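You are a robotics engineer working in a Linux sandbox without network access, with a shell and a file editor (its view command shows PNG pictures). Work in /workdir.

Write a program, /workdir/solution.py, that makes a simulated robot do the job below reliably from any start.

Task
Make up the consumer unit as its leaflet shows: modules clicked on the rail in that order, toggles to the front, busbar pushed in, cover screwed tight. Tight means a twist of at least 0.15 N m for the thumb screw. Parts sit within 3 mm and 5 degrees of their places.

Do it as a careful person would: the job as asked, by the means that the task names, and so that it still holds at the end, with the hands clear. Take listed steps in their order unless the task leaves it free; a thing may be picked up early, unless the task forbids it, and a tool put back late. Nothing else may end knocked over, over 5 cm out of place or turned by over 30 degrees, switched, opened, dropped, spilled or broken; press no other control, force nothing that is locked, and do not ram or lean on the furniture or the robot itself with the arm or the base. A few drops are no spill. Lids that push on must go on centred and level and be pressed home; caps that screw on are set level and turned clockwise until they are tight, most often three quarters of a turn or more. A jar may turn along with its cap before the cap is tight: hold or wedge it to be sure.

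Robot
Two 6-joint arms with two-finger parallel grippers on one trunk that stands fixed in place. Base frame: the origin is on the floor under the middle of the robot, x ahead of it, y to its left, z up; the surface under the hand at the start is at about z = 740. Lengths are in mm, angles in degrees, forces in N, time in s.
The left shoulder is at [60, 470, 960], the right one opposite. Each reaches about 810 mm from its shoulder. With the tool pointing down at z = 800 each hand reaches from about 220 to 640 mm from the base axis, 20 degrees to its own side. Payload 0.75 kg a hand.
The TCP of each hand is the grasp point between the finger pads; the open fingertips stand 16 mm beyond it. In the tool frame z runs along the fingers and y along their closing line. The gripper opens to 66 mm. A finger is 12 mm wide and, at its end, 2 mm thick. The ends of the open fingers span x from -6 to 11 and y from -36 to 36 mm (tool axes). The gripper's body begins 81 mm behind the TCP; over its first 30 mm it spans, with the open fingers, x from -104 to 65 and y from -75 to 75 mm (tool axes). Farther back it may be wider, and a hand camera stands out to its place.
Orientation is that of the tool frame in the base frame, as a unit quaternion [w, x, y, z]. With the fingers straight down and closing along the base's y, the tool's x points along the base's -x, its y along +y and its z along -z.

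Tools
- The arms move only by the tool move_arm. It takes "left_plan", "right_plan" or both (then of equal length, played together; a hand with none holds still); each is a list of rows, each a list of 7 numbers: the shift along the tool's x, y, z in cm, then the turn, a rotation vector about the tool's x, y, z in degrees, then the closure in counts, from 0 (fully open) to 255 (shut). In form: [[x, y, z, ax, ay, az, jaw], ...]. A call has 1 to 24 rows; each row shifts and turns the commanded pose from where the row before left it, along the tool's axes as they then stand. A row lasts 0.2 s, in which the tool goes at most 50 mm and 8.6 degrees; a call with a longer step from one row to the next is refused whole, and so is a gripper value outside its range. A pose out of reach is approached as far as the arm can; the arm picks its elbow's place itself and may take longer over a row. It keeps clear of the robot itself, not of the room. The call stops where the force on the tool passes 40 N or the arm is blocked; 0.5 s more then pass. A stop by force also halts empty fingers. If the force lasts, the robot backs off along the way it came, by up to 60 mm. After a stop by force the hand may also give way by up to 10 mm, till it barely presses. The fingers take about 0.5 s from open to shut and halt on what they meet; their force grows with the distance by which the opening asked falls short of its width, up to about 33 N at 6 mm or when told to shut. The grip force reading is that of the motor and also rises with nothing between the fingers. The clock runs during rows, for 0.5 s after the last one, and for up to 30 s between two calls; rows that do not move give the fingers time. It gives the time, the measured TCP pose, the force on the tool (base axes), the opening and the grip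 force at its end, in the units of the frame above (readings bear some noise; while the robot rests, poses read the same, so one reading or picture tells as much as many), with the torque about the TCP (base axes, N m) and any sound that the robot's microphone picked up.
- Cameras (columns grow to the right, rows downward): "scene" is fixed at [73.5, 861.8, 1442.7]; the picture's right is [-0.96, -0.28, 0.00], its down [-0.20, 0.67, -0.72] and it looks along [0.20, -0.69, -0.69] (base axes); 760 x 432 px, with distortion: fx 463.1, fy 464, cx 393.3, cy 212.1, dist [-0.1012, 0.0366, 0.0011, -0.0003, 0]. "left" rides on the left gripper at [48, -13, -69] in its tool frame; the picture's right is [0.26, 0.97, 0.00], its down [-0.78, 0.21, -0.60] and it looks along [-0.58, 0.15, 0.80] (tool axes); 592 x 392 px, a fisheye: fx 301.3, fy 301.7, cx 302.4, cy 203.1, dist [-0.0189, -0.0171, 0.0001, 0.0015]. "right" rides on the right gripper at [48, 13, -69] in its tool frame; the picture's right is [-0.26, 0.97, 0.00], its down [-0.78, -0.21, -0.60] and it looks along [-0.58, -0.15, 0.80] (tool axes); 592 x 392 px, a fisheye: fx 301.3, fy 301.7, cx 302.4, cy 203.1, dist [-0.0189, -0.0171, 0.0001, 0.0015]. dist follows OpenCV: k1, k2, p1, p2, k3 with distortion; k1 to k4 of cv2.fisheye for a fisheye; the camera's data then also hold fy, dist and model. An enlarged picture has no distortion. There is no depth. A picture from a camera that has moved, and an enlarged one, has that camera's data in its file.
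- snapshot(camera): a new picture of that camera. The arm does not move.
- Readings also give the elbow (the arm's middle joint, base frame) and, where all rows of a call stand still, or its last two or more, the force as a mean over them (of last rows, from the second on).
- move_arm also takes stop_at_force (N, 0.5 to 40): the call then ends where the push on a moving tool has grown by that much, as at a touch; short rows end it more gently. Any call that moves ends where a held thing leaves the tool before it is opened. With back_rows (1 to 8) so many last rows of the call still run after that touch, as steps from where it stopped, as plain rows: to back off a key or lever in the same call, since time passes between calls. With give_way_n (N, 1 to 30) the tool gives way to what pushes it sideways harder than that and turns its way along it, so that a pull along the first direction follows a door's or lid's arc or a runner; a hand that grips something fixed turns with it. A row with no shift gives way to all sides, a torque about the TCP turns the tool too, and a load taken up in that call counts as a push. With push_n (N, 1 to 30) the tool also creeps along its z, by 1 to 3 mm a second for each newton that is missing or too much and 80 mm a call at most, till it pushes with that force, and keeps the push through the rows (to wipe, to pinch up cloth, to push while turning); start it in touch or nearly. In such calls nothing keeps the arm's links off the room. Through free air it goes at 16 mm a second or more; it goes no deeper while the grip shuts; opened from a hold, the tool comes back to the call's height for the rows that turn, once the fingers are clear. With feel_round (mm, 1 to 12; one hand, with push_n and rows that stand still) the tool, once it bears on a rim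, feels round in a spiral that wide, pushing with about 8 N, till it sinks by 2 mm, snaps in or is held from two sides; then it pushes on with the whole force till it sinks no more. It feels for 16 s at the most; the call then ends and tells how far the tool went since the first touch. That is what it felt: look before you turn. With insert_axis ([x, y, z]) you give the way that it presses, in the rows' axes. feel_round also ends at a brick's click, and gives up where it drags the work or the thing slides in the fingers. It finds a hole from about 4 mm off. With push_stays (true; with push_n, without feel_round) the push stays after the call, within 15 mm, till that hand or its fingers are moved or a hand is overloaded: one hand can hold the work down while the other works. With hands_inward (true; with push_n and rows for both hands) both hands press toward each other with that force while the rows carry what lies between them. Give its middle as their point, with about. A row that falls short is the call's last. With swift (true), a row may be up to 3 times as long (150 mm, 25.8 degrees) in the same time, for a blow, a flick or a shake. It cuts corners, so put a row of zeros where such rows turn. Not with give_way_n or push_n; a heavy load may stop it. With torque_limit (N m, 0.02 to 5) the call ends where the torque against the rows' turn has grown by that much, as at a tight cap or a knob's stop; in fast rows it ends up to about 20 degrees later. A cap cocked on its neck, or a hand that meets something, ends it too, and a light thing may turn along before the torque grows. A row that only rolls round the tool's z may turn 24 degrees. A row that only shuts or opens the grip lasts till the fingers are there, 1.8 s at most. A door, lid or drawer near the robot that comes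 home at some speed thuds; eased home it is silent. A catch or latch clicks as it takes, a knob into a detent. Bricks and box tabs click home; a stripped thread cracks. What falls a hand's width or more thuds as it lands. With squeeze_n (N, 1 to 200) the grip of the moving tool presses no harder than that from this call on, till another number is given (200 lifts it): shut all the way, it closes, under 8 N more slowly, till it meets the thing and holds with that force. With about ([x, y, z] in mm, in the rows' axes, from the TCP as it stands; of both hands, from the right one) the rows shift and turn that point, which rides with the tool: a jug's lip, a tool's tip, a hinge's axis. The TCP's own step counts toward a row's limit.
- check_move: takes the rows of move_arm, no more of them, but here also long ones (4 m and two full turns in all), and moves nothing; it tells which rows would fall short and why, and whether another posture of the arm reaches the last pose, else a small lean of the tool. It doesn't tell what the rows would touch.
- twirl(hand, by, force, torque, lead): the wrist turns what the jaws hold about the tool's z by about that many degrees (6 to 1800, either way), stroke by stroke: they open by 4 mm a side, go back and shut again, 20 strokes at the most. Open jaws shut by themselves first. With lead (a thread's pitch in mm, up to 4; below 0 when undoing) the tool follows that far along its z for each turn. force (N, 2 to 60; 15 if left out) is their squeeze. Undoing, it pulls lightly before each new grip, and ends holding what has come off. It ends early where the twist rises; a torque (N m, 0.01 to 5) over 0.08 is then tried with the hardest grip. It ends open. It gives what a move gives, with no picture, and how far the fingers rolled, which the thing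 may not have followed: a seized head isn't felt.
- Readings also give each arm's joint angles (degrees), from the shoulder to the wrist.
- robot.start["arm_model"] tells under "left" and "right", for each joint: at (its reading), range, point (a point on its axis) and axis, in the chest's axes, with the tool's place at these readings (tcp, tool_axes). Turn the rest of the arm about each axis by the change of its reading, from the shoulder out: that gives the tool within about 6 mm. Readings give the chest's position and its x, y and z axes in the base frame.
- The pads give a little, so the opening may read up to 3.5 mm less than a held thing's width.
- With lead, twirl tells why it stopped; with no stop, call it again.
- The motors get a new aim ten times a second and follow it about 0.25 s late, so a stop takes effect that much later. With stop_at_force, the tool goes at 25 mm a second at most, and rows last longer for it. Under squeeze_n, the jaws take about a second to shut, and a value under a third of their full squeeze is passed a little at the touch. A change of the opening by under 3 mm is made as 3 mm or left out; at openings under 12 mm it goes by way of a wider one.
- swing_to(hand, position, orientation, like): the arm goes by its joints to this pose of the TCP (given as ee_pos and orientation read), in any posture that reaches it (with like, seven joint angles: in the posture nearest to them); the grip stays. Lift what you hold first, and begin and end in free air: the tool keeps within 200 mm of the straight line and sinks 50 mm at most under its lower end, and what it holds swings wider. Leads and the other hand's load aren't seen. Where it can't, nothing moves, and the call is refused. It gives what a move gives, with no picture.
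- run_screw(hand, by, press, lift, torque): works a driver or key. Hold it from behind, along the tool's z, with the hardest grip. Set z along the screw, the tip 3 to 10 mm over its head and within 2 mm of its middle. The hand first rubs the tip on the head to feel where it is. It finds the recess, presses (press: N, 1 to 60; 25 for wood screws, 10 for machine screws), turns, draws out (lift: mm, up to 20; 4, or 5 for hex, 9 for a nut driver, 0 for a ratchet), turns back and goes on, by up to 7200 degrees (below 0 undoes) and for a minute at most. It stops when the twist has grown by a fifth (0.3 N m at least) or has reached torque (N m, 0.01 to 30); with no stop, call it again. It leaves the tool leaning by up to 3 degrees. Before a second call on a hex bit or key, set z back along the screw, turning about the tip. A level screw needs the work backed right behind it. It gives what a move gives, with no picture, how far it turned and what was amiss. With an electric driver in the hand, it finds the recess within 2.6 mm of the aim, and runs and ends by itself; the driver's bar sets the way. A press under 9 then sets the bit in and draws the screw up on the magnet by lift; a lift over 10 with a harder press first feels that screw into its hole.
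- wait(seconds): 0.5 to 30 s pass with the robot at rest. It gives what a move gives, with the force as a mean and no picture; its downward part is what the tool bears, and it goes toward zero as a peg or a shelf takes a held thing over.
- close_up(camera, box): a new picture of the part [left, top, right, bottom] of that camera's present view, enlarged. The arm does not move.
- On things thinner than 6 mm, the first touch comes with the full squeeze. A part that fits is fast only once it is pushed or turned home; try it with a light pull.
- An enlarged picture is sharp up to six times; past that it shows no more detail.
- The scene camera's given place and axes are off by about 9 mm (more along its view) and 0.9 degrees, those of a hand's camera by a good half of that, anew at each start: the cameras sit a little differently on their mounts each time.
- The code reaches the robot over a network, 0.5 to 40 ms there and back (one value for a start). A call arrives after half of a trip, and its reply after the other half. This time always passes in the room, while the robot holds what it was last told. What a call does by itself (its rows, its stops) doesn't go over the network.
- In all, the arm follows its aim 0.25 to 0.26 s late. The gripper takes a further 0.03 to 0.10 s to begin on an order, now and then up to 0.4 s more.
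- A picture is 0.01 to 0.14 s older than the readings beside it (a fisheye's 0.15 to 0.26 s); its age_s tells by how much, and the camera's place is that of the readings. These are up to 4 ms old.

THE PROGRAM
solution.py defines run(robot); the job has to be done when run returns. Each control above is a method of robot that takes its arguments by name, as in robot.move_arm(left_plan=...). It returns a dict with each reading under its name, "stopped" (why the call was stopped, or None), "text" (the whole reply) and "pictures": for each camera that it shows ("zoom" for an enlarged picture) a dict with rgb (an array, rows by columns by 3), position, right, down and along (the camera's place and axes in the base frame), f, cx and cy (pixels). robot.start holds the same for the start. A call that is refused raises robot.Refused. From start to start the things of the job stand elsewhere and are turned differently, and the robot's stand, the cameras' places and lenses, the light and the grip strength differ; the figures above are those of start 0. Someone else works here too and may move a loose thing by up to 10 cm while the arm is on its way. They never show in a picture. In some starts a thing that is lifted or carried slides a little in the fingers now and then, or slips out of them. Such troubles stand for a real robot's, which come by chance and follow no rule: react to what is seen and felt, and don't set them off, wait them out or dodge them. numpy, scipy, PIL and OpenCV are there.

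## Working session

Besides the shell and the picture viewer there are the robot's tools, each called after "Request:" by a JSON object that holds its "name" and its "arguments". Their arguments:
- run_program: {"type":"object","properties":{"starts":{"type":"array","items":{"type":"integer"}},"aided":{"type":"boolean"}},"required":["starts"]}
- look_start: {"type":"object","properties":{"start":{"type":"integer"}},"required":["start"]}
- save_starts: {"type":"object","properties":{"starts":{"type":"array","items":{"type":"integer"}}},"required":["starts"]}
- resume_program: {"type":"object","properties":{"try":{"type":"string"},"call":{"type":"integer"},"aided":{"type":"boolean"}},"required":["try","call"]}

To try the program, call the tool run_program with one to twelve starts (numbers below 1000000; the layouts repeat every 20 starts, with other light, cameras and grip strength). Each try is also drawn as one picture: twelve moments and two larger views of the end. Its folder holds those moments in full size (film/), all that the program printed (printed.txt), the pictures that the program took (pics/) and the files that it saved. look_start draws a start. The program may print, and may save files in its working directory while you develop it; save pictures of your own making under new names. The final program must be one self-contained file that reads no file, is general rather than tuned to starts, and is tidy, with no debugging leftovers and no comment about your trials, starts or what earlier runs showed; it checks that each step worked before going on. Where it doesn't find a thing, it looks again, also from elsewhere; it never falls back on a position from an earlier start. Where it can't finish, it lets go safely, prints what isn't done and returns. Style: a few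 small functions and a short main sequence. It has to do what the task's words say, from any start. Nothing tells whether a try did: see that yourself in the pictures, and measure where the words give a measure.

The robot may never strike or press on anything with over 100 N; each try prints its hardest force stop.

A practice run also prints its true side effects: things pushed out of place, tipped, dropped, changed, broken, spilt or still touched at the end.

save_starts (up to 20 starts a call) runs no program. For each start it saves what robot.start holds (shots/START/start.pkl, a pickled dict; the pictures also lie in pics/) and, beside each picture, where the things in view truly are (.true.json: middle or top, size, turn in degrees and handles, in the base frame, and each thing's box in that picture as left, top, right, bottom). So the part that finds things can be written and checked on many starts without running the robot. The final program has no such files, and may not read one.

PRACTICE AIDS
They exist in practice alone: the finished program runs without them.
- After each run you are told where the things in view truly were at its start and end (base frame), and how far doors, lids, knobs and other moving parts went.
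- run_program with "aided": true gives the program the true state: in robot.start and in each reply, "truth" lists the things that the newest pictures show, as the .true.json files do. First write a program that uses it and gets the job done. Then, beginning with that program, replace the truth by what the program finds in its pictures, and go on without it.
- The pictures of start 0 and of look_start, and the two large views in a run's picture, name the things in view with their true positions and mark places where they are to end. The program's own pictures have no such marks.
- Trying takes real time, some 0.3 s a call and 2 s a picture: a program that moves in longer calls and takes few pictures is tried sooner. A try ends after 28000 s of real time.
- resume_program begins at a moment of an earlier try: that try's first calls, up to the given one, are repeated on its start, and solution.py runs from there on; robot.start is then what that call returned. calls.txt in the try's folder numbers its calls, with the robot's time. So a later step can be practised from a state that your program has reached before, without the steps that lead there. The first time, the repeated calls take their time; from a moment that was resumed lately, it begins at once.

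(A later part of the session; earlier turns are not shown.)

```bash
cd /workdir && cat src/vis.py src/parts.py src/calib.py
```

```text
from geo import *


# ---------------------------------------------------------------- pictures and edge fits

class View:
    """An enlarged picture, its camera's pose, and the (shape, pose) pairs that may hide things."""

    def __init__(self, pic, pose, blockers=()):
        self.rgb = np.asarray(pic['rgb'])
        self.img = cv2.GaussianBlur(np.log(self.rgb.astype(np.float32) + 25), (0, 0), 0.8)
        self.f, self.centre = pic['f'], np.array([pic['cx'], pic['cy']])
        self.pose, self.blockers = pose, list(blockers)

    def project(self, P):
        P = (P - self.pose[:3, 3]) @ self.pose[:3, :3]
        return P[..., :2] / np.maximum(P[..., 2:], 1e-3) * self.f + self.centre

    def inside(self, uv):
        return ((uv > 3) & (uv < np.array(self.rgb.shape[1::-1]) - 4)).all(-1)

    def sample(self, uv):
        return cv2.remap(self.img, uv.astype(np.float32), None, cv2.INTER_LINEAR, borderMode=cv2.BORDER_REPLICATE)

    def shows(self, P, others=()):
        """Which of the points are in the picture and not hidden."""
        ok = self.inside(self.project(P))
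        for shape, T in [*self.blockers, *others]:
            back = inv(T)
            ok[ok] = ~shape.hides(apply(back, P[ok]), apply(back, self.pose[:3, 3]), 0.6)
        return ok


class Shape:
    """Edge samples and solid boxes of a thing. Loops run anticlockwise as seen; their tone tells
    whether the inside is darker (-1), brighter (+1) or either (0). Samples on a round face
    carry its normal and count only where they lie on the outline."""

    def __init__(self):
        self.P, self.D, self.N = np.zeros((3, 0, 3))
        self.tone, self.boxes = np.zeros(0), np.zeros((0, 2, 3))

    def add(self, P, D, tone, normal=0.0):
        self.P = np.r_[self.P, P]
        self.D = np.r_[self.D, np.broadcast_to(D, P.shape)]
        self.N = np.r_[self.N, np.broadcast_to(normal, P.shape)]
        self.tone = np.r_[self.tone, np.full(len(P), tone)]

    def path(self, points, tone=0, step=2.5, normal=0.0):
        points = np.array(points, float)
            n = max(1, int(norm(b - a) / step))
            self.add(a + np.outer((np.arange(n) + 1) / (n + 1), b - a), unit_vector(b - a), tone, normal)

    def rect(self, x0, x1, y0, y1, z, tone=0, step=2.5):
        self.path([(x0, y0, z), (x1, y0, z), (x1, y1, z), (x0, y1, z), (x0, y0, z)], tone, step)

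    def ring(self, x, y, z, r, tone=0, n=12):
        a = np.arange(n) * 2 * np.pi / n
        self.add(np.c_[x + r * np.cos(a), y + r * np.sin(a), z + 0 * a], np.c_[-np.sin(a), np.cos(a), 0 * a], tone)

    def solid(self, x0, x1, y0, y1, z0, z1):
        self.boxes = np.r_[self.boxes, [np.sort([[x0, y0, z0], [x1, y1, z1]], axis=0)]]

    def block(self, x0, x1, y0, y1, z0, z1, tone=0, step=2.5):
        """A solid box with its top and upright edges."""
        self.solid(x0, x1, y0, y1, z0, z1)
        self.rect(*sorted([x0, x1]), *sorted([y0, y1]), z1, tone, step)
        for x in x0, x1:
            for y in y0, y1:
                self.path([(x, y, z0), (x, y, z1)], 0, step)

    def cylinder(self, r, z0, z1, step=1.5):
        for a in np.radians(np.arange(0, 360, 15)):
            x, y = r * np.cos(a), r * np.sin(a)
            self.path([(x, y, z0), (x, y, z1)], 0, step, np.array([x, y, 0]) / r)
            if x > 0.01 and y > 0.01:
                self.solid(-x, x, -y, y, z0, z1)

    def hides(self, P, eye, grow):
        """Which points lie behind one of the boxes, as seen from the eye."""
        ray = (eye - P)[:, None] + 1e-9
        a, b = (self.boxes[:, 0] - grow - P[:, None]) / ray, (self.boxes[:, 1] + grow - P[:, None]) / ray
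        near, far = np.minimum(a, b).max(2), np.maximum(a, b).min(2)
        return ((near < far) & (far > 0) & (near < 1)).any(1)

    def seen_from(self, eye):
        """Which samples face the eye."""
        on_outline = np.abs((self.N * unit_vector(eye - self.P)).sum(1)) < 0.14
        return on_outline & ~self.hides(self.P, eye, -0.15)


def edge_marks(view, shape, T, others, reach):
    """For each visible sample: its place on the shape, the edge's normal in the picture, and the
    places along that normal and the strengths of the three best edges within reach pixels."""
    ok = shape.seen_from(apply(inv(T), view.pose[:3, 3]))
    ok[ok] = view.shows(apply(T, shape.P[ok]), others)
    uv = view.project(apply(T, shape.P))
    along = view.project(apply(T, shape.P + 0.5 * shape.D)) - uv
    length = norm(along, axis=1)
    ok &= length > 0.25 * np.median(length)
    if not ok.any():
        return np.zeros((0, 3)), np.zeros((0, 2)), np.zeros((0, 3)), np.zeros((0, 3))
    uv, along, tone = uv[ok], along[ok] / length[ok, None], shape.tone[ok, None]
    normal = np.c_[along[:, 1], -along[:, 0]]
    steps = np.arange(-reach - 2, reach + 3)
    line = uv[:, None] + steps[:, None] * normal[:, None]
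    profile = sum(view.sample(line + s * along[:, None]) for s in (-2, 0, 2)) / 3
    slope = profile[:, 2:] - profile[:, :-2]
    size = norm(slope, axis=2)
    left, mid, right = size[:, :-2], size[:, 1:-1], size[:, 2:]
    strength = ((mid >= left) & (mid > right)) * mid ** 2 / (mid ** 2 + 0.06 ** 2) * (0.7 + np.minimum(mid, 0.3))
    strength = strength * np.where((slope[:, 1:-1] @ [0.25, 0.25, 0.5]) * tone < 0, 1 - np.abs(tone), 1)
    place = steps[2:-2] + 0.5 * (left - right) / np.minimum(left - 2 * mid + right, -1e-6)
    best = np.argsort(-strength / (1 + (steps[2:-2] / (2 * reach)) ** 2), axis=1)[:, :3]
    place = np.take_along_axis(place, best, 1) + (uv * normal).sum(1, keepdims=True)
    return shape.P[ok], normal, place, np.take_along_axis(strength, best, 1)


def edge_rows(view, T, marks, sigma):
    """Soft matches of samples to their edges: miss in pixels, weight, and pixels per gap of T."""
    P, normal, place, strength = marks
    P = apply(T, P)
    now = (view.project(P) * normal).sum(1)
    miss = place - now[:, None]
    w = strength * np.exp(-0.5 * np.minimum((miss / sigma) ** 2, 60))
    total = w.sum(1)
    slope = np.stack([(view.project(P + 0.05 * e) * normal).sum(1) - now for e in np.eye(3)], 1) / 0.05
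    return np.c_[(w * miss).sum(1) / (total + 1e-12), total / (total + 0.25),
                 slope, np.radians(np.cross(P - T[:3, 3], slope))]


def fit(sights, T, spread, reaches=(10, 5, 3), others=(), anchor=None, axes=np.eye(3)):
    """Refines a pose T on the edges in (view, shape) pairs. It is drawn toward the anchor, with a
    spread in mm and degrees along the axes. Gives the pose and the share of edges found."""
    anchor = T if anchor is None else anchor
    axes = np.kron(np.eye(2), axes)
    stiff = axes @ np.diag(1 / np.square(spread)) @ axes.T

    def rows(sigma):
        return np.vstack([edge_rows(view, T, m, sigma) for (view, _), m in zip(sights, marks)])

    for reach in reaches:
        marks = [edge_marks(view, shape, T, others, reach) for view, shape in sights]
        if sum(len(m[0]) for m in marks) < 15:
            return T, 0.0
        for sigma in np.geomspace(0.6 * reach, max(0.7, 0.2 * reach), 4):
            r = rows(sigma)
            weighed = r[:, 2:].T * r[:, 1] / (1.5 * sigma) ** 2
            T = nudge(T, np.linalg.solve(weighed @ r[:, 2:] + stiff, weighed @ r[:, 0] + stiff @ gap(T, anchor)))
    return T, rows(0.9)[:, 1].mean() / 0.8


def best_fit(sights, T, spread, tries=8, **options):
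    """The best of several fits that start round T; a clearly good one ends the search."""
    steps = np.random.default_rng(0).normal(size=(tries, 6)) * spread * 0.8
    steps[0] = 0
    best = T, 0.0
    for step in steps @ np.kron(np.eye(2), options.get('axes', np.eye(3))).T:
        best = max(best, fit(sights, nudge(T, step), spread, (20, 10, 5, 3), anchor=T, **options), key=lambda r: r[1])
        if best[1] > 0.88:
            break
    return best
from vis import *


# ---------------------------------------------------------------- the kit's parts
# Each has its origin under its middle, x along the rail to the right, y to the back, z up.

RAIL_Y, RAIL_TOP, WALL_TOP, RIB_TOP, POST_TOP = 15.0, 20.0, 21.6, 30.0, 60.0
POST_X, POST_Y = 85.0, -72.0
FOOT, SHOULDER, NOSE_TOP, NOSE = 5.5, 43.6, 63.3, 22.4
PITCH = 18.0
COVER_TOP, HANDLE_X, HANDLE_Y, HANDLE_TOP = 41.3, 117.2, 3.0, 57.4


def unit_shape():
    s = Shape()
    s.rect(-125, 125, -95, 95, WALL_TOP, 0.7, 5)
    s.rect(-121.3, 121.3, -91.3, 91.3, WALL_TOP, -0.7, 5)
    s.solid(-125, 125, -95, 95, 0, 4)
    s.solid(-105, 105, RAIL_Y - 17.3, RAIL_Y + 17.3, RAIL_TOP - 2, RAIL_TOP)
    for a in -1, 1:
        s.solid(a * 125, a * 121.3, -95, 95, 0, WALL_TOP)
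        s.solid(-125, 125, a * 95, a * 91.3, 0, WALL_TOP)
        s.solid(a * POST_X - 5, a * POST_X + 5, POST_Y - 5, POST_Y + 5, 0, POST_TOP)
        s.ring(a * POST_X, POST_Y, POST_TOP, 6.9, 0.7)
        s.ring(a * POST_X, POST_Y, POST_TOP, 2.6, -1)
        s.block(a * 100.1, a * 103.9, RAIL_Y - 22.3, RAIL_Y + 22.3, RAIL_TOP, 32.9)
        s.path([(-100, RAIL_Y + a * 17.3, RAIL_TOP), (100, RAIL_Y + a * 17.3, RAIL_TOP)], 0, 4)
        s.solid(a * 15, a * 95, 71, 81, 0, 20)
    for x in range(-90, 91, 20):
        s.rect(x - 6, x + 6, RAIL_Y - 2.5, RAIL_Y + 2.5, RAIL_TOP, -1, 2)
    for x in -35, 50:
        s.block(x - 3.5, x + 3.5, -75.8, -27.4, 4, RIB_TOP, 0.5, 4)
    return s


def module_shape(poles, plain=False):
    s, w = Shape(), poles * PITCH / 2 - 0.3
    s.block(-w, w, -41, 41, FOOT, SHOULDER)
    s.block(-w, w, -NOSE, NOSE, SHOULDER, NOSE_TOP)
    for a in -1, 1:
        s.solid(-w, w, a * 18.2, a * 41, 0, FOOT)
        s.path([(-w, a * 41, 0), (w, a * 41, 0)])
        for x in -w, w:
            s.path([(x, a * 41, FOOT), (x, a * 41, 0), (x, a * 18.2, 0), (x, a * 18.2, FOOT), (x, 0, FOOT)])
    for x in PITCH * (np.arange(poles) - (poles - 1) / 2):
        s.path([(x - 4.7, -41, 19.6), (x + 4.7, -41, 19.6), (x + 4.7, -41, 26.7),
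                (x - 4.7, -41, 26.7), (x - 4.7, -41, 19.6)], -1, 1.5)
        for y in [] if plain else [-32.2, 32.2]:
            s.ring(x, y, SHOULDER + 0.1, 4.1, -1)
    if not plain:
        s.rect(1 - w, w - 1, -20.4, 8.4, NOSE_TOP, -1, 2)
        s.block(2.4 - w, w - 2.4, -15.2, -7.6, NOSE_TOP, 72, 0, 2)
    return s


def busbar_shape():
    s = Shape()
    s.block(-65, 65, -6.75, 6.75, 0, 14)
    s.rect(-65, 65, -6.75, 6.75, 0)
    for x in PITCH * np.arange(-3, 4):
        s.path([(x + 2, 6.75, 8), (x + 2, 16.4, 8), (x - 2, 16.4, 8), (x - 2, 6.75, 8)], 0, 1.5)
    return s


def cover_shape():
    s = Shape()
    s.rect(-125, 125, -95, 95, COVER_TOP, 0.5, 5)
    s.rect(-125, 125, -95, 95, 0, 0, 8)
    s.rect(-100.7, 100.7, -9.2, 39.1, COVER_TOP, 0, 5)
    s.rect(-54.7, 54.7, -66.7, -53.3, COVER_TOP, -1, 3)
    s.solid(-125, 125, -95, -9.2, 0, COVER_TOP)
    s.solid(-125, 125, 39.1, 95, 0, COVER_TOP)
    for a in -1, 1:
        s.solid(a * 100.7, a * 125, -95, 95, 0, COVER_TOP)
        s.ring(a * POST_X, POST_Y, COVER_TOP, 3.75, -1)
        s.block(a * (HANDLE_X - 5), a * (HANDLE_X + 5), HANDLE_Y - 21, HANDLE_Y + 21, COVER_TOP, HANDLE_TOP, -0.5)
    return s


def screw_shape():
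    s = Shape()
    for r, z0, z1 in (2, 0, 12), (6.5, 12, 16), (11.3, 16, 27):
        s.cylinder(r, z0, z1)
    s.ring(0, 0, 12, 6.5, 0, 16)
    s.ring(0, 0, 16, 11.2, 0, 32)
    s.ring(0, 0, 27.1, 11.1, 0, 32)
    return s


def finger_shape(width):
    """Both fingers in the tool's frame."""
    s = Shape()
    for a in -1, 1:
        def at(x, y, z):
            return x, a * (width / 2 + y), z
        s.path([at(16.2, 4.7, -30), at(7.35, 0, 16.4)], 0, 2.3)
        s.path([at(7.35, 0, 16.4), at(-2.35, -0.15, 16.1)], 0, 0.9)
        s.path([at(-2.35, -0.15, 16.1), at(-18.85, 4.33, -30)], 0, 2.3)
        s.path([at(7.35, 1.5, 16.4), at(16.5, 21.9, -30)], 0, 2.3)
        s.path([at(1.1, 1.7, -1.5), at(6.6, 4.7, -30)], 0, 2.8)
    return s


def finger_blocker(width):
    s = Shape()
    for a in -1, 1:
        for up in range(6, 79, 6):
            s.solid(-3 - 0.36 * up, 8 + 0.2 * up, a * width / 2, a * (width / 2 + 2 + 0.45 * up), 16.5 - up, 22.5 - up)
    return s
from arm import *
from scipy.optimize import least_squares


# ---------------------------------------------------------------- calibration

def measure_fingers(arm):
    """Finds where the camera truly sits on the hand, from the fingers' edges."""
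    sights = []
    for width in 25, 66:
        arm.grip(width)
        view = arm.picture([150, 90, 450, 390])
        view.pose, view.blockers = arm.read_mount, []
        sights.append((view, finger_shape(arm.width)))
    spread = 7, 5, 8, 0.4, 0.4, 0.4
    T, score = fit(sights, best_fit(sights[:1], np.eye(4), spread, tries=200)[0], spread, anchor=np.eye(4))
    arm.mount = inv(T) @ arm.read_mount
    return score


def aimed(arm, eye, target, yaw):
    """The tool's pose that has its camera at eye and target well above the fingers in the picture."""
    ray = arm.mount[:3, :3] @ unit_vector(np.array([0, -0.2, 1]))
    T = down((0, 0, 0), yaw)
    swing = np.cross(T[:3, :3] @ ray, unit_vector(target - eye))
    T = turn(*np.degrees(unit_vector(swing) * np.arcsin(norm(swing)))) @ T
    return shift(*(eye - apply(T, arm.mount[:3, 3]))) @ T


def viewpoints(arm, target, count=5):
    """Poses that see the target from postures as unlike as can be, in an order of short ways."""
    rng, found = np.random.default_rng(1), []
    for far in np.linspace(0, 1, 1500):
        eye = target + [rng.uniform(-110, 110), rng.uniform(-1, 1) * (90 + 600 * far), rng.uniform(250, 320 + 100 * far)]
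        T = aimed(arm, eye, target, rng.uniform(-110, 110))
        near = norm(T[:3, 3] - 200 * T[:3, 2] - arm.chain.points[1]) < 575
        q = arm.joints_for(T) if near and T[2, 2] < 0.6 * far - 0.8 and 240 < T[0, 3] < 450 else None
        if q is not None and q[2] > 35 and q[4] > 25 and abs(q[3]) < 70 and abs(q[5]) < 110:
            found.append((T, q))
        if len(found) == 30:
            break
    chosen = found[:1]
    while len(chosen) < min(count, len(found)):
        chosen.append(max(found, key=lambda a: min(norm((a[1] - b[1]) * [1, 1, 1, 1, 1, 0.6]) for b in chosen)))
    chosen.sort(key=lambda a: a[1][5] * np.sign(-arm.q[5]))
    return [T for T, _ in chosen]


def solve_offsets(arm, seen, T, known):
    """Sets the joint offsets so that the sightings (joints, pose in the tool) agree on one level
    pose near T, which may shift unless it is known. Gives that pose and the worst miss."""
    spread = np.r_[1.5, 1, 1, 2.5, 2.5, 4, [0.7] * 3, [0.25] * 3, np.array([50, 50, 8, 10]) * (0.01 if known else 1)]

    def misses(x):
        arm.offset, arm.flange = x[:6], nudge(np.eye(4), x[6:12])
        level = nudge(T, np.r_[x[12:15], 0, 0, x[15]])
        return level, np.array([gap(level, arm.pose_at(q) @ S) for q, S in seen]) / [0.7, 0.7, 0.7, 0.2, 0.2, 0.2]

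    x = least_squares(lambda x: np.r_[misses(x)[1].ravel(), x / spread], np.zeros(16)).x
    level, miss = misses(x)
    return level, np.abs(miss).max()
```

```bash
cd /workdir && cat src/dbg.py src/exp.py solution.py; ls runs
```

```text
"""development hooks: logging of moves and overlays of fits"""
import pickle,time,os,sys
import vis,arm
from arm import *
np.set_printoptions(precision=2,suppress=True,linewidth=220)
N=[0]
def draw(view,items,others=(),scale=1):
    im=np.ascontiguousarray((255*(view.rgb[:,:,::-1]/255.)**.8).astype(np.uint8))
    for shape,T in items:
        m=edge_marks(view,shape,T,[o for o in list(items)+list(others) if o[1] is not T],3)
        if not len(m[0]): continue
        w=edge_rows(view,T,m,0.9)[:,1]
        for p,ww in zip(view.project(apply(T,m[0])),w): cv2.circle(im,(int(round(p[0]*16)),int(round(p[1]*16))),16,(0,255,0) if ww>.4 else (255,0,255),-1,cv2.LINE_AA,4)
    return im
def show(view,items,tag='',others=()):
    N[0]+=1; os.makedirs('ov',exist_ok=True)
    cv2.imwrite(f'ov/{N[0]:03d}_{tag}.jpg',draw(view,items,others),[1,88]); return N[0]
def truth(robot,name,k=0):
    t=[t for t in robot.start['truth'] if t['name']==name][k]
    return shift(*t['centre'][:2],t['foot_top_z'][0])@turn(z=t['yaw'])
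def pv(T): return np.r_[T[:3,3],rotvec(T@turn(z=-yaw_of(T)))[:2],yaw_of(T)]
class Proxy:
    """counts calls, logs replies"""
    def __init__(s,robot,n=0): s.r=robot; s.n=n; s.start=robot.start; s.Refused=robot.Refused; s.f=open('calls.log','w')
    def __getattr__(s,name):
        def f(**kw):
            t=time.time(); r=getattr(s.r,name)(**kw); s.n+=1
            if name!='close_up':
                h=kw.get('hand') or ('left' if 'left_plan' in kw else 'right' if 'right_plan' in kw else 'left')
                extra={k:v for k,v in r.items() if not k.startswith(('left','right','chest','stopped in','stops so')) and k not in('t','text','pictures','truth') and v}
                opts={k:(len(v) if k.endswith('plan') else v) for k,v in kw.items()}
                print(s.n,r['t'],name,opts,r[h+'_ee_pos'],'F',r[h+'_wrist_force'],'M',r[h+'_ft_torque'],'w',r[h+'_grip_width'],r[h+'_grip_force'],extra or '',file=s.f,flush=True)
            return r
        return f
LOGF=[]
def log(*a):
    if not LOGF: LOGF.append(open('dev.log','w'))
    print(*a,file=LOGF[0],flush=True)
class Pk(pickle.Pickler):
    def persistent_id(s,o): return 'robot' if isinstance(o,Proxy) else None
def checkpoint(robot,name,state):
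    with open(f'ck_{name}.pkl','wb') as f: pickle.dump((robot.n,N[0]),f); Pk(f).dump(state)
    log('CHECKPOINT',name,'call',robot.n)
def restore(robot,path):
    class U(pickle.Unpickler):
        def persistent_load(s,p): return robot
    with open(path,'rb') as f:
        robot.n,N[0]=pickle.load(f); return U(f).load()
from dbg import *
from calib import *
class Thing:
    def __init__(s,name,shape,pose): s.name,s.shape,s.pose,s.grip=name,shape,pose,None
def corners(shape,T,grow=0):
    lo,hi=shape.P.min(0)-grow,shape.P.max(0)+grow
    return apply(T,[(x,y,z) for x in(lo[0],hi[0]) for y in(lo[1],hi[1]) for z in(lo[2],hi[2])])
def calibrate(a,U,known):
    S=unit_shape(); seen=[]
    for k,T in enumerate(viewpoints(a,U[:3,3])):
        a.go(T,rest=1); v=a.look(corners(S,U),25 if k<2 else 12)
        G,sc=best_fit([(v,S)],U,(12,12,8,2,2,3),tries=40)
        log(a.hand,k,a.q.round(0),'score %.2f'%sc,gap(U,G))
        if sc>.75:
            seen.append((a.q-a.PLAY*a.side,inv(a.pose)@G)); U2,m=solve_offsets(a,seen,U,known)
            if not known: U=U2
    log(a.hand,'offsets',a.offset,'flange',gap(np.eye(4),a.flange),'worst %.1f'%m,'unit',pv(U))
    return U
def setup(robot):
    L,R=Arm(robot,'left'),Arm(robot,'right')
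    U0=truth(robot,'consumer unit')
    R.go(down([280,-380,1050],0)); log(measure_fingers(L))
    U=calibrate(L,U0,False); C=U@inv(U0); K={'unit':Thing('unit',unit_shape(),U)}; n={}
    for t in robot.start['truth']:
        k=n[t['name']]=n.get(t['name'],-1)+1; w=t['name'].split()
        if t['tilt']: continue
        sh={'switch':lambda:module_shape(2),'breaker':lambda:module_shape(1),'module':lambda:module_shape(1,True),'busbar':busbar_shape,'cover':cover_shape,'screw':screw_shape}.get(w[-1])
        name=(w[0] if w[-1] in('switch','breaker','module') else w[-1])+(str(k) if k else '')
        if sh: K[name]=Thing(name,sh(),C@truth(robot,t['name'],k))
    return L,R,K
def others(K,t): return [(o.shape,o.pose) for o in K.values() if o is not t]
def refind(v,K,t,spread=(6,6,1.5,.4,.4,3)):
    T,sc=best_fit([(v,t.shape)],t.pose,spread,others=others(K,t)); log('  refind',t.name,'%.2f'%sc,gap(t.pose,T),show(v,[(t.shape,T)],t.name,others(K,t))); t.pose=T; return sc
def held(a,v,K,t,spread=(3,.7,3,1,3,1)):
    T,sc=best_fit([(v,t.shape)],a.pose@t.grip,spread,others=others(K,t),axes=a.pose[:3,:3]); g=inv(a.pose)@T
    log('  held',t.name,'%.2f'%sc,gap(t.grip,g),show(v,[(t.shape,T)],'held',others(K,t))); t.grip,t.pose=g,T; return sc
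MODGRIP=down((-2.5,0,63),180)
def pick(a,K,t,G,width,up=45):
    a.grip(width); T=t.pose@G
    a.go(shift(0,0,max(0,900-a.pose[2,3]))@a.pose,shift(0,0,900-T[2,3])@T,shift(0,0,up)@T,rest=1)
    refind(a.look(corners(t.shape,t.pose)),K,t); T=t.pose@G
    a.go(shift(0,0,22)@T,step=20); log('  above',gap(shift(0,0,22)@T,a.pose)); a.go(T,step=12); log('  at',gap(T,a.pose)); a.settle(T,1.2,2); log('  settled',gap(T,a.pose))
    a.grip(0); t.grip=inv(a.pose)@t.pose; log('  width',a.width,a.reading('grip_force'))
    a.go(shift(0,0,100)@T,step=20,rest=1); held(a,a.look(corners(t.shape,a.pose@t.grip)),K,t); log('  grip vs plan',gap(G,inv(t.grip)))
WIDE=[110,0,490,330]
def both(a,K,t):
    v=a.picture(WIDE); held(a,v,K,t,(1,.5,1,.5,1,.5)); refind(v,K,K['unit'],(3,3,1,.3,.3,1)); return inv(K['unit'].pose)@t.pose
import sys; sys.path.insert(0,'/workdir/src')
from exp import *
def run(robot):
    robot=Proxy(robot); L,R,K=restore(robot,'/workdir/runs/012_start15/ck_cal.pkl')
    t=K['red']; U=K['unit']; D=[]
    L.grip(0); T=down(apply(U.pose,[10,-45,4+16.4]),90); L.go(shift(0,0,60)@T,shift(0,0,15)@T); L.go(shift(0,0,6)@T,step=3); log(gap(T,L.pose),L.reading('wrist_force'))
    rng=np.random.default_rng(0)
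    for f in [(0,0,-1),(0,0,-3),(0,0,-5),(0,0,-7)]+[(*rng.uniform(-3,3,2),-rng.uniform(4,9)) for i in range(16)]+[(0,0,-5),(0,0,-1)]:
        L.go(T,push=f); D.append((L.q,L.lead,L.reading('wrist_force'),L.reading('ft_torque'))); log(np.array(f),L.reading('wrist_force'),gap(T,L.pose))
    pickle.dump(D,open('log.pkl','wb'))
    L.go(shift(0,0,60)@T)
    pick(L,K,t,MODGRIP,62)
    seat=shift(-81,RAIL_Y,14.5)
    def at(dx=0,dy=0,dz=0): return U.pose@shift(dx,dy,dz)@seat@inv(t.grip)
    def rel(): return gap(seat,inv(U.pose)@L.pose@t.grip)
    L.go(at(4,0,85),at(4,0,16)); log('rel',gap(seat,both(L,K,t)))
    L.go(at(0,0,9),step=4); log(rel()); L.settle(at(0,0,9)); log('rel',gap(seat,both(L,K,t)))
    checkpoint(robot,'hover',(L,R,K))
    L.go(at(0,0,4),step=2,push=(0,0,-2)); log('down',rel(),L.reading('wrist_force'))
    for y in (-1,-2,0,1,2,0):
        if rel()[2]<3: break
        L.go(at(0,y,2),step=1,push=(0,0,-2)); log('wig',y,rel(),L.reading('wrist_force'))
    log('rel',gap(seat,both(L,K,t)))
    for f in 4,6,8,10,12,14,16,18,20:
        if L.reading('wrist_force')[2]>31: break
        L.go(at(0,0,0),push=(0,0,-f)); log(f,rel(),L.reading('wrist_force'),[k for k in L.reply if 'sound' in k or 'heard' in k])
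    log('rel',gap(seat,both(L,K,t)))
    L.go(at(),push=(0,0,-1))
    checkpoint(robot,'pressed',(L,R,K))
    for x in (3,6,9,6,3,0):
        L.go(at(x),push=(0,0,-1),step=2); log('slide',x,rel(),L.reading('wrist_force'))
        if x==9: log('rel',gap(seat,both(L,K,t)))
    L.go(at(0,0,8),push=(0,0,0),step=2); log('pull',rel(),L.reading('wrist_force')); log('rel',gap(seat,both(L,K,t)))
    L.go(at(),push=(0,0,0)); L.grip(62); L.go(at(0,0,50))
002_start0
003_start0
004_start0
005_start1
005_start3
005_start4
005_start5
005_start6
005_start7
006_start0
007_start0
008_start13
008_start6
008_start9
009_start0
010_start0
010_start8
011_start10
011_start13
011_start14
011_start15
011_start16
011_start2
011_start8
011_start9
012_start15
013_start15
013_start4
014_start15
015_start15
```

View /workdir/start0/pics/000_scene.png

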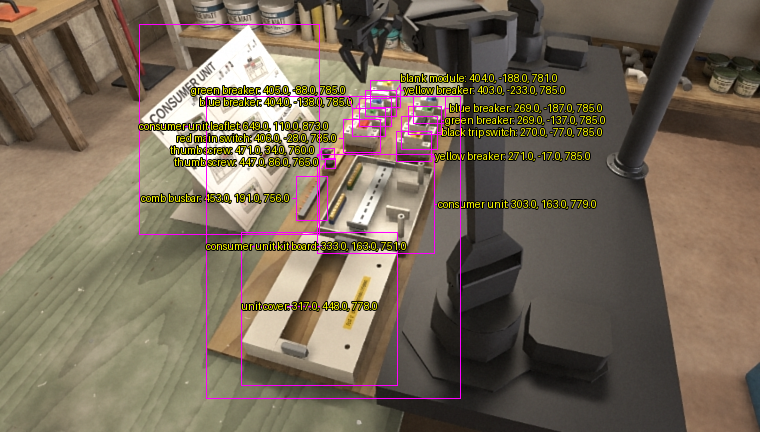

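```bash
cd /workdir && ls runs/015_start15 runs/015_start15/* | head -70; cat runs/015_start15/dev.log; cat runs/015_start15/calls.log | tail -40
```

```text
runs/015_start15/calls.log
runs/015_start15/calls.txt
runs/015_start15/ck_hover.pkl
runs/015_start15/ck_pressed.pkl
runs/015_start15/dev.log
runs/015_start15/film.png
runs/015_start15/log.pkl
runs/015_start15/printed.txt
runs/015_start15/solution.py

runs/015_start15:
calls.log
calls.txt
ck_hover.pkl
ck_pressed.pkl
dev.log
film
film.png
log.pkl
ov
pics
printed.txt
solution.py

runs/015_start15/film:
00_26s.png
01_32s.png
02_44s.png
03_49s.png
04_54s.png
05_66s.png
06_72s.png
07_83s.png
08_89s.png
09_95s.png
10_108s.png
11_108s.png

runs/015_start15/ov:
001_red.jpg
002_held.jpg
003_held.jpg
004_unit.jpg
005_held.jpg
006_unit.jpg
007_held.jpg
008_unit.jpg
009_held.jpg
010_unit.jpg
011_held.jpg
012_unit.jpg
013_held.jpg
014_unit.jpg

runs/015_start15/pics:
022_zoom.json
022_zoom.png
057_zoom.json
057_zoom.png
065_zoom.json
065_zoom.png
068_zoom.json
068_zoom.png
075_zoom.json
075_zoom.png
078_zoom.json
078_zoom.png
090_zoom.json
090_zoom.png
096_zoom.json
[-0.76  0.17  4.76  0.02  0.02 -0.15] [1.8, -1.9, 5.6]
[ 0  0 -1] [-11.0, 8.3, 21.7] [-1.61  0.99  0.41  0.29  0.32 -0.19]
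[ 0  0 -3] [-9.4, 5.5, 23.5] [-1.61  1.18  0.3  -0.02  0.55 -0.21]
[ 0  0 -5] [-9.7, 8.8, 28.2] [-1.68  1.28  0.17 -0.    0.57 -0.21]
[ 0  0 -7] [-8.2, 8.6, 31.5] [-1.56  1.47  0.16  0.05  0.54 -0.12]
[ 0.82 -1.38 -4.2 ] [-13.6, 12.7, 25.8] [-1.71  1.32  0.11  0.01  0.58 -0.36]
[-2.9   1.88 -8.56] [-6.9, 7.1, 30.5] [-1.64  1.44  0.11  0.06  0.55 -0.28]
[ 0.64  1.38 -6.72] [-8.7, 3.0, 29.9] [-1.64  1.44  0.11  0.06  0.55 -0.28]
[ 2.61  1.9  -4.01] [-14.8, 4.2, 25.5] [-1.82  1.3   0.05  0.02  0.61 -0.45]
[ 2.14 -2.8  -7.65] [-8.0, 10.4, 37.0] [-1.71  1.5   0.05  0.08  0.57 -0.46]
[-1.95  2.18 -6.71] [-8.0, 5.0, 30.0] [-1.71  1.5   0.05  0.08  0.57 -0.46]
[-1.2  -0.46 -4.14] [-7.3, 9.9, 28.9] [-1.69  1.46  0.06  0.07  0.57 -0.45]
[-2.25  1.02 -7.24] [1.0, 4.7, 35.5] [-1.68  1.48  0.06  0.25  0.46 -0.44]
[ 0.69 -0.7  -8.99] [-6.7, 6.0, 32.7] [-1.68  1.48  0.06  0.25  0.46 -0.44]
[ 2.89  1.11 -7.25] [-11.2, 4.5, 31.8] [-1.55  1.41  0.03  0.24  0.42 -0.44]
[ 1.13 -0.67 -4.68] [-12.2, 8.4, 25.8] [-1.55  1.41  0.03  0.24  0.42 -0.44]
[ 1.33  0.15 -5.55] [-6.3, 5.7, 31.4] [-1.55  1.41  0.03  0.24  0.42 -0.44]
[-0.08  2.34 -8.67] [-5.6, 0.6, 33.3] [-1.18  1.18  0.03  0.17  0.32 -0.44]
[-0.85  0.43 -5.61] [-9.4, 8.1, 30.5] [-1.18  1.18  0.03  0.17  0.32 -0.44]
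[ 0.57 -0.97 -5.96] [-3.9, 5.9, 31.2] [-1.18  1.18  0.03  0.17  0.32 -0.44]
[ 2.34 -1.64 -7.12] [-11.7, 10.2, 26.5] [-1.18  1.18  0.03  0.17  0.32 -0.44]
[ 0  0 -5] [-2.2, 4.4, 31.5] [-1.39  1.24 -0.09  0.2   0.37 -0.46]
[ 0  0 -1] [-8.8, 5.9, 21.9] [-1.39  1.24 -0.09  0.2   0.37 -0.46]
  refind red 0.82 [-1.5  -2.82  1.14 -0.48 -0.14 -0.03] 1
  above [-0.19 -0.47  0.63  0.28 -0.   -0.02]
  at [-1.15 -1.07 -1.3   0.11  0.32 -0.36]
  settled [-0.01  0.44  1.05 -0.19 -0.12  0.12]
  width 44.4 32.9
  held red 0.80 [ 1.11  0.45  0.46 -0.18 -0.11 -0.03] 2
  grip vs plan [-1.87  0.26  1.7   0.41 -0.36  0.08]
  held red 0.80 [-0.11 -0.12 -0.03  0.11 -0.01  0.08] 3
  refind unit 0.92 [ 2.76 -0.77 -0.32  0.26 -0.11  0.15] 4
rel [ 6.26 -3.72 16.55 -0.27 -0.79  0.03]
[ 2.09 -2.34  8.35 -0.35 -0.48  0.07]
  held red 0.81 [ 0.04 -0.01 -0.    0.01  0.02 -0.02] 5
  refind unit 0.92 [ 0.38  0.08  0.55  0.03 -0.15  0.  ] 6
rel [-0.81  1.95  9.87  0.15  0.07  0.01]
CHECKPOINT hover call 60
down [ 0.91 -1.05  4.58  0.08 -0.19  0.21] [1.7, -0.9, 4.5]
wig -1 [ 0.99 -0.68  2.83  0.41 -0.32  0.07] [3.3, -1.0, 3.5]
  held red 0.81 [-0.07 -0.03  0.01  0.01 -0.04 -0.01] 7
  refind unit 0.93 [ 0.37  0.06  0.57  0.08 -0.14  0.01] 8
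rel [-0.17 -0.57  2.32  0.29 -0.25  0.09]
4 [ 0.28 -1.81  0.   -0.1  -0.26  0.08] [-4.9, 2.1, 8.0] []
6 [ 0.32 -2.01 -0.29 -0.16 -0.25  0.08] [-9.6, 3.6, 11.5] []
8 [ 0.43 -1.78 -0.3  -0.15 -0.25  0.08] [-5.7, 2.6, 14.6] []
10 [ 0.44 -1.71 -0.68 -0.16 -0.25  0.08] [-8.9, 2.3, 14.1] []
12 [ 0.45 -1.62 -0.7  -0.16 -0.25  0.08] [-4.1, 2.0, 20.9] []
14 [ 0.09 -2.07 -1.84 -0.37 -0.07  0.16] [-4.9, 3.9, 20.2] ['heard']
16 [ 0.4  -2.11 -1.83 -0.38 -0.17  0.08] [-0.1, 1.1, 6.3] []
18 [ 0.4  -2.11 -1.83 -0.38 -0.17  0.08] [0.9, 1.5, 9.5] []
20 [ 0.4  -2.11 -1.83 -0.38 -0.17  0.08] [3.1, 2.4, 9.6] []
  held red 0.78 [ 0.16 -0.14 -0.19  0.14  0.19 -0.04] 9
  refind unit 0.92 [-1.1  -0.15 -0.9  -0.03  0.13  0.03] 10
rel [-0.32 -0.12 -0.58 -0.02 -0.3   0.09]
CHECKPOINT pressed call 74
slide 3 [ 0.4   0.17 -0.55  0.13 -0.15  0.18] [6.2, 8.1, -11.0]
slide 6 [ 0.37 -0.04 -0.56  0.11  0.07  0.17] [1.5, 13.8, -0.3]
slide 9 [ 0.17 -0.04 -0.58  0.16  0.47  0.25] [-3.8, 20.3, 3.7]
  held red 0.78 [ 0.71  0.17  0.04 -0.14  0.79 -0.01] 11
  refind unit 0.92 [ 0.72 -0.4   0.22  0.   -0.07  0.06] 12
rel [-0.25 -0.14 -0.63  0.02 -0.31  0.14]
slide 6 [ 0.23 -0.11 -0.64  0.13  0.29  0.18] [-3.5, 15.1, -1.6]
slide 3 [ 0.22 -0.11 -0.64  0.13  0.29  0.19] [-2.1, 8.1, 0.7]
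slide 0 [ 0.79 -0.28 -0.64  0.07 -0.04  0.11] [5.2, 1.7, -16.5]
pull [ 2.28 -4.71  3.31 -0.68 -0.39  0.66] [4.0, -0.6, -25.8]
  held red 0.79 [-1.07 -0.49  0.38  0.49 -1.1  -0.12] 13
  refind unit 0.92 [-2.57 -0.13  2.46  0.72  0.09  0.63] 14
rel [-0.32 -0.28 -0.53 -0.06  0.06  0.11]
39 51.1 move_arm {'left_plan': 2} [254.2, 352.1, 768.3] F [-11.7, 10.2, 26.5] M [-0.44, -0.26, -0.03] w 0.0 24.0 
40 52.0 move_arm {'left_plan': 2} [254.2, 352.1, 768.2] F [-2.2, 4.4, 31.5] M [0.07, 0.48, 0.0] w 0.0 23.7 
41 53.0 move_arm {'left_plan': 2} [254.2, 352.1, 768.2] F [-8.8, 5.9, 21.9] M [-0.4, -0.3, -0.12] w 0.0 24.1 
42 54.3 move_arm {'left_plan': 4} [256.0, 353.1, 827.8] F [-1.4, -0.5, -9.5] M [-0.21, -0.35, -0.01] w 0.0 24.0 
43 55.5 move_arm {'left_plan': 1} [256.8, 353.1, 829.0] F [3.2, -3.1, -5.4] M [0.27, 0.27, -0.03] w 61.9 0.0 
44 59.6 move_arm {'left_plan': 18} [411.4, 179.4, 855.5] F [1.9, -2.2, 4.2] M [0.23, 0.36, 0.02] w 61.9 0.1 
46 61.4 move_arm {'left_plan': 4} [407.8, 175.0, 832.8] F [1.5, -1.5, 5.0] M [0.32, 0.27, -0.01] w 61.9 0.1 
47 62.7 move_arm {'left_plan': 4} [407.0, 174.9, 808.8] F [0.4, -1.7, 5.0] M [0.33, 0.27, 0.03] w 61.9 0.1 
48 63.7 move_arm {'left_plan': 2} [407.5, 175.2, 808.5] F [5.3, -5.8, -5.6] M [-0.17, -0.09, 0.06] w 61.9 0.0 
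49 64.6 move_arm {'left_plan': 2} [408.4, 176.1, 812.4] F [10.6, -10.5, -4.0] M [0.29, 0.24, -0.03] w 61.9 0.0 
50 66.2 move_arm {'left_plan': 1} [408.6, 176.5, 812.6] F [9.0, -8.8, -0.1] M [0.36, 0.28, 0.01] w 44.4 32.9 
51 68.3 move_arm {'left_plan': 8} [409.1, 178.2, 909.1] F [0.8, 0.5, -9.1] M [-0.31, -0.24, 0.01] w 44.4 32.7 
53 72.2 move_arm {'left_plan': 15} [312.0, 440.8, 843.8] F [0.2, 1.4, 3.5] M [0.03, 0.35, 0.02] w 44.4 33.5 
55 74.3 move_arm {'left_plan': 6} [313.9, 445.7, 835.0] F [-1.9, -1.7, 2.6] M [0.02, 0.42, 0.09] w 44.4 33.1 
56 75.3 move_arm {'left_plan': 2} [315.8, 447.3, 835.1] F [-9.3, 1.4, -0.7] M [-0.08, -0.06, 0.02] w 44.4 32.5 
57 76.2 move_arm {'left_plan': 2} [316.8, 447.1, 835.9] F [-0.9, 2.0, -10.9] M [-0.11, -0.14, -0.02] w 44.4 33.0 
58 77.2 move_arm {'left_plan': 2} [318.4, 447.1, 837.5] F [0.0, 0.0, -12.1] M [-0.01, -0.39, -0.11] w 44.4 32.7 
59 78.1 move_arm {'left_plan': 2} [317.4, 446.9, 837.9] F [10.3, -2.4, -6.3] M [0.05, 0.12, -0.01] w 44.4 33.1 
61 80.4 move_arm {'left_plan': 7} [314.8, 445.8, 831.9] F [1.7, -0.9, 4.5] M [0.07, 0.39, 0.0] w 44.4 32.7 
62 82.2 move_arm {'left_plan': 6} [314.8, 446.2, 830.1] F [3.3, -1.0, 3.5] M [0.11, 0.23, 0.05] w 44.4 32.6 
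64 83.5 move_arm {'left_plan': 2} [315.4, 446.2, 828.5] F [-4.9, 2.1, 8.0] M [0.15, 0.34, -0.01] w 44.4 32.8 
65 84.4 move_arm {'left_plan': 2} [315.7, 446.1, 828.4] F [-9.6, 3.6, 11.5] M [-0.05, -0.14, 0.01] w 44.4 32.9 
66 85.4 move_arm {'left_plan': 2} [315.9, 446.0, 828.4] F [-5.7, 2.6, 14.6] M [-0.03, 0.32, 0.03] w 44.4 32.3 
67 86.3 move_arm {'left_plan': 2} [316.0, 446.1, 828.0] F [-8.9, 2.3, 14.1] M [-0.02, -0.36, -0.02] w 44.4 32.6 
68 87.3 move_arm {'left_plan': 2} [316.1, 446.1, 828.0] F [-4.1, 2.0, 20.9] M [0.07, 0.46, 0.02] w 44.4 33.2 
69 88.2 move_arm {'left_plan': 2} [315.8, 446.4, 826.9] F [-4.9, 3.9, 20.2] M [-0.21, 0.13, 0.07] w 44.4 33.2 {'heard': 'snap'}
70 89.2 move_arm {'left_plan': 2} [315.8, 446.4, 826.9] F [-0.1, 1.1, 6.3] M [0.2, -0.68, -0.02] w 44.4 33.1 
71 90.1 move_arm {'left_plan': 2} [315.8, 446.4, 826.9] F [0.9, 1.5, 9.5] M [0.24, -0.18, -0.01] w 44.4 32.6 
72 91.1 move_arm {'left_plan': 2} [315.7, 446.4, 826.9] F [3.1, 2.4, 9.6] M [-0.04, -0.36, 0.0] w 44.4 32.9 
74 92.4 move_arm {'left_plan': 2} [315.6, 446.2, 827.0] F [9.5, 1.3, -13.6] M [-0.03, -0.06, -0.03] w 44.4 33.3 
75 93.7 move_arm {'left_plan': 4} [315.6, 446.1, 827.1] F [6.2, 8.1, -11.0] M [-0.14, 0.37, -0.03] w 44.4 32.6 
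76 95.5 move_arm {'left_plan': 6} [315.7, 445.9, 827.2] F [1.5, 13.8, -0.3] M [-0.21, 0.31, 0.07] w 44.4 32.4 
77 97.6 move_arm {'left_plan': 8} [315.8, 445.7, 827.3] F [-3.8, 20.3, 3.7] M [-0.23, -0.26, -0.01] w 44.4 33.0 
79 100.1 move_arm {'left_plan': 7} [315.9, 445.4, 827.5] F [-3.5, 15.1, -1.6] M [-0.25, -0.19, -0.06] w 44.4 32.8 
80 101.4 move_arm {'left_plan': 4} [315.9, 445.4, 827.4] F [-2.1, 8.1, 0.7] M [0.44, 0.03, -0.07] w 44.4 33.0 
81 102.4 move_arm {'left_plan': 2} [315.7, 445.4, 827.3] F [5.2, 1.7, -16.5] M [0.24, -0.57, -0.05] w 44.4 32.5 
82 104.5 move_arm {'left_plan': 8} [312.7, 444.3, 831.7] F [4.0, -0.6, -25.8] M [0.24, -0.81, 0.02] w 44.4 32.9 
84 105.8 move_arm {'left_plan': 2} [312.5, 444.2, 831.6] F [13.4, 1.1, -16.3] M [0.48, 0.27, -0.04] w 44.4 33.4 
85 106.7 move_arm {'left_plan': 1} [313.4, 440.7, 834.6] F [3.9, -1.6, -6.1] M [0.06, -0.13, 0.01] w 62.6 0.0 
86 108.0 move_arm {'left_plan': 4} [311.1, 442.2, 882.7] F [-0.2, -0.3, -8.7] M [-0.05, -0.42, 0.03] w 62.6 0.1 
```

```bash
cd /workdir && ls pics tmp | head -100; ls runs/003_start0/pics runs/004_start0/pics | head -60
```

```text
pics:

tmp:
a.png
an1.py
an2.py
an3.py
b.png
cov.py
fing.py
fing2.py
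fing3.py
kin0.pkl
kin8.pkl
m0.png
m1.png
mod.py
mount.pkl
t.py
unit.py
unitpar.pkl
runs/003_start0/pics:
000_left.json
000_left.png
000_right.json
000_right.png
000_scene.json
000_scene.png
004_left.json
004_left.png

runs/004_start0/pics:
000_left.json
000_left.png
000_right.json
000_right.png
000_scene.json
000_scene.png
003_left.json
003_left.png
004_zoom.json
004_zoom.png
005_zoom.json
005_zoom.png
006_zoom.json
006_zoom.png
007_zoom.json
007_zoom.png
008_zoom.json
008_zoom.png
009_zoom.json
009_zoom.png
010_zoom.json
010_zoom.png
011_zoom.json
011_zoom.png
012_zoom.json
012_zoom.png
```

```bash
cd /workdir && cat dev/mont.py; python3 dev/mont.py tmp/a.png 3 500 runs/004_start0/pics/0{04,05,06,07,08,09,10,11,12}_zoom.png
```

```text
import cv2,numpy as np,glob,sys
# mont.py out cols size files...
out,cols,size=sys.argv[1],int(sys.argv[2]),int(sys.argv[3])
ims=[]
for f in sys.argv[4:]:
    i=cv2.imread(f); i=cv2.resize(i,(size,int(size*i.shape[0]/i.shape[1])),interpolation=cv2.INTER_AREA if size<i.shape[1] else cv2.INTER_CUBIC)
    cv2.putText(i,f.split('/')[-1][:-4],(4,14),0,0.45,(0,255,255),1); ims.append(i)
H=max(i.shape[0] for i in ims); ims=[np.pad(i,((0,H-i.shape[0]),(0,0),(0,0))) for i in ims]
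while len(ims)%cols: ims.append(ims[0]*0)
cv2.imwrite(out,np.vstack([np.hstack(ims[r:r+cols]) for r in range(0,len(ims),cols)]))
```

View /workdir/tmp/a.png

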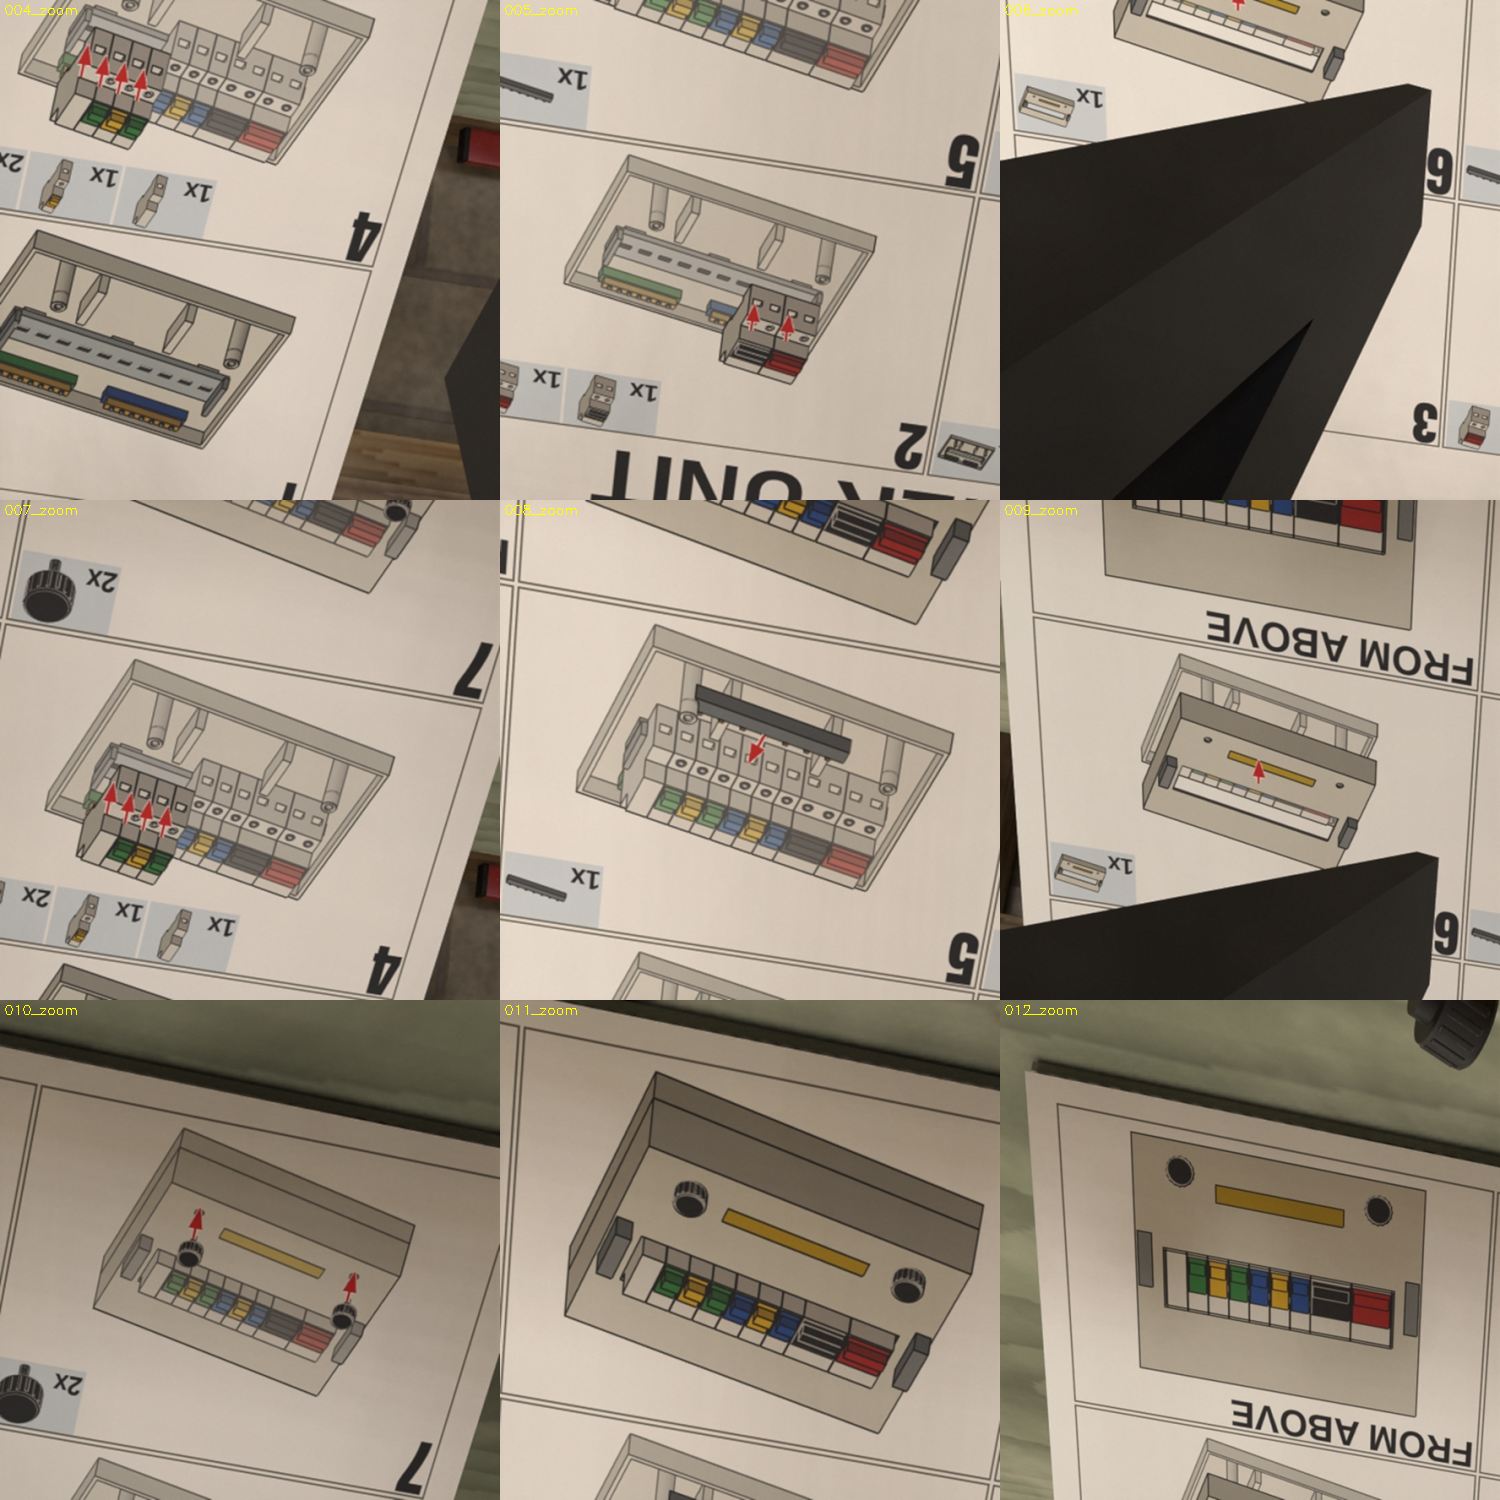

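```bash
cd /workdir && python3 -c "
import cv2
i=cv2.imread('runs/004_start0/pics/008_zoom.png'); print(i.shape)
i=i[130:480,70:560][::-1,::-1]; i=cv2.resize(i,None,fx=3,fy=3,interpolation=cv2.INTER_CUBIC); cv2.imwrite('tmp/a.png',i)"
```

```text
(592, 592, 3)
```

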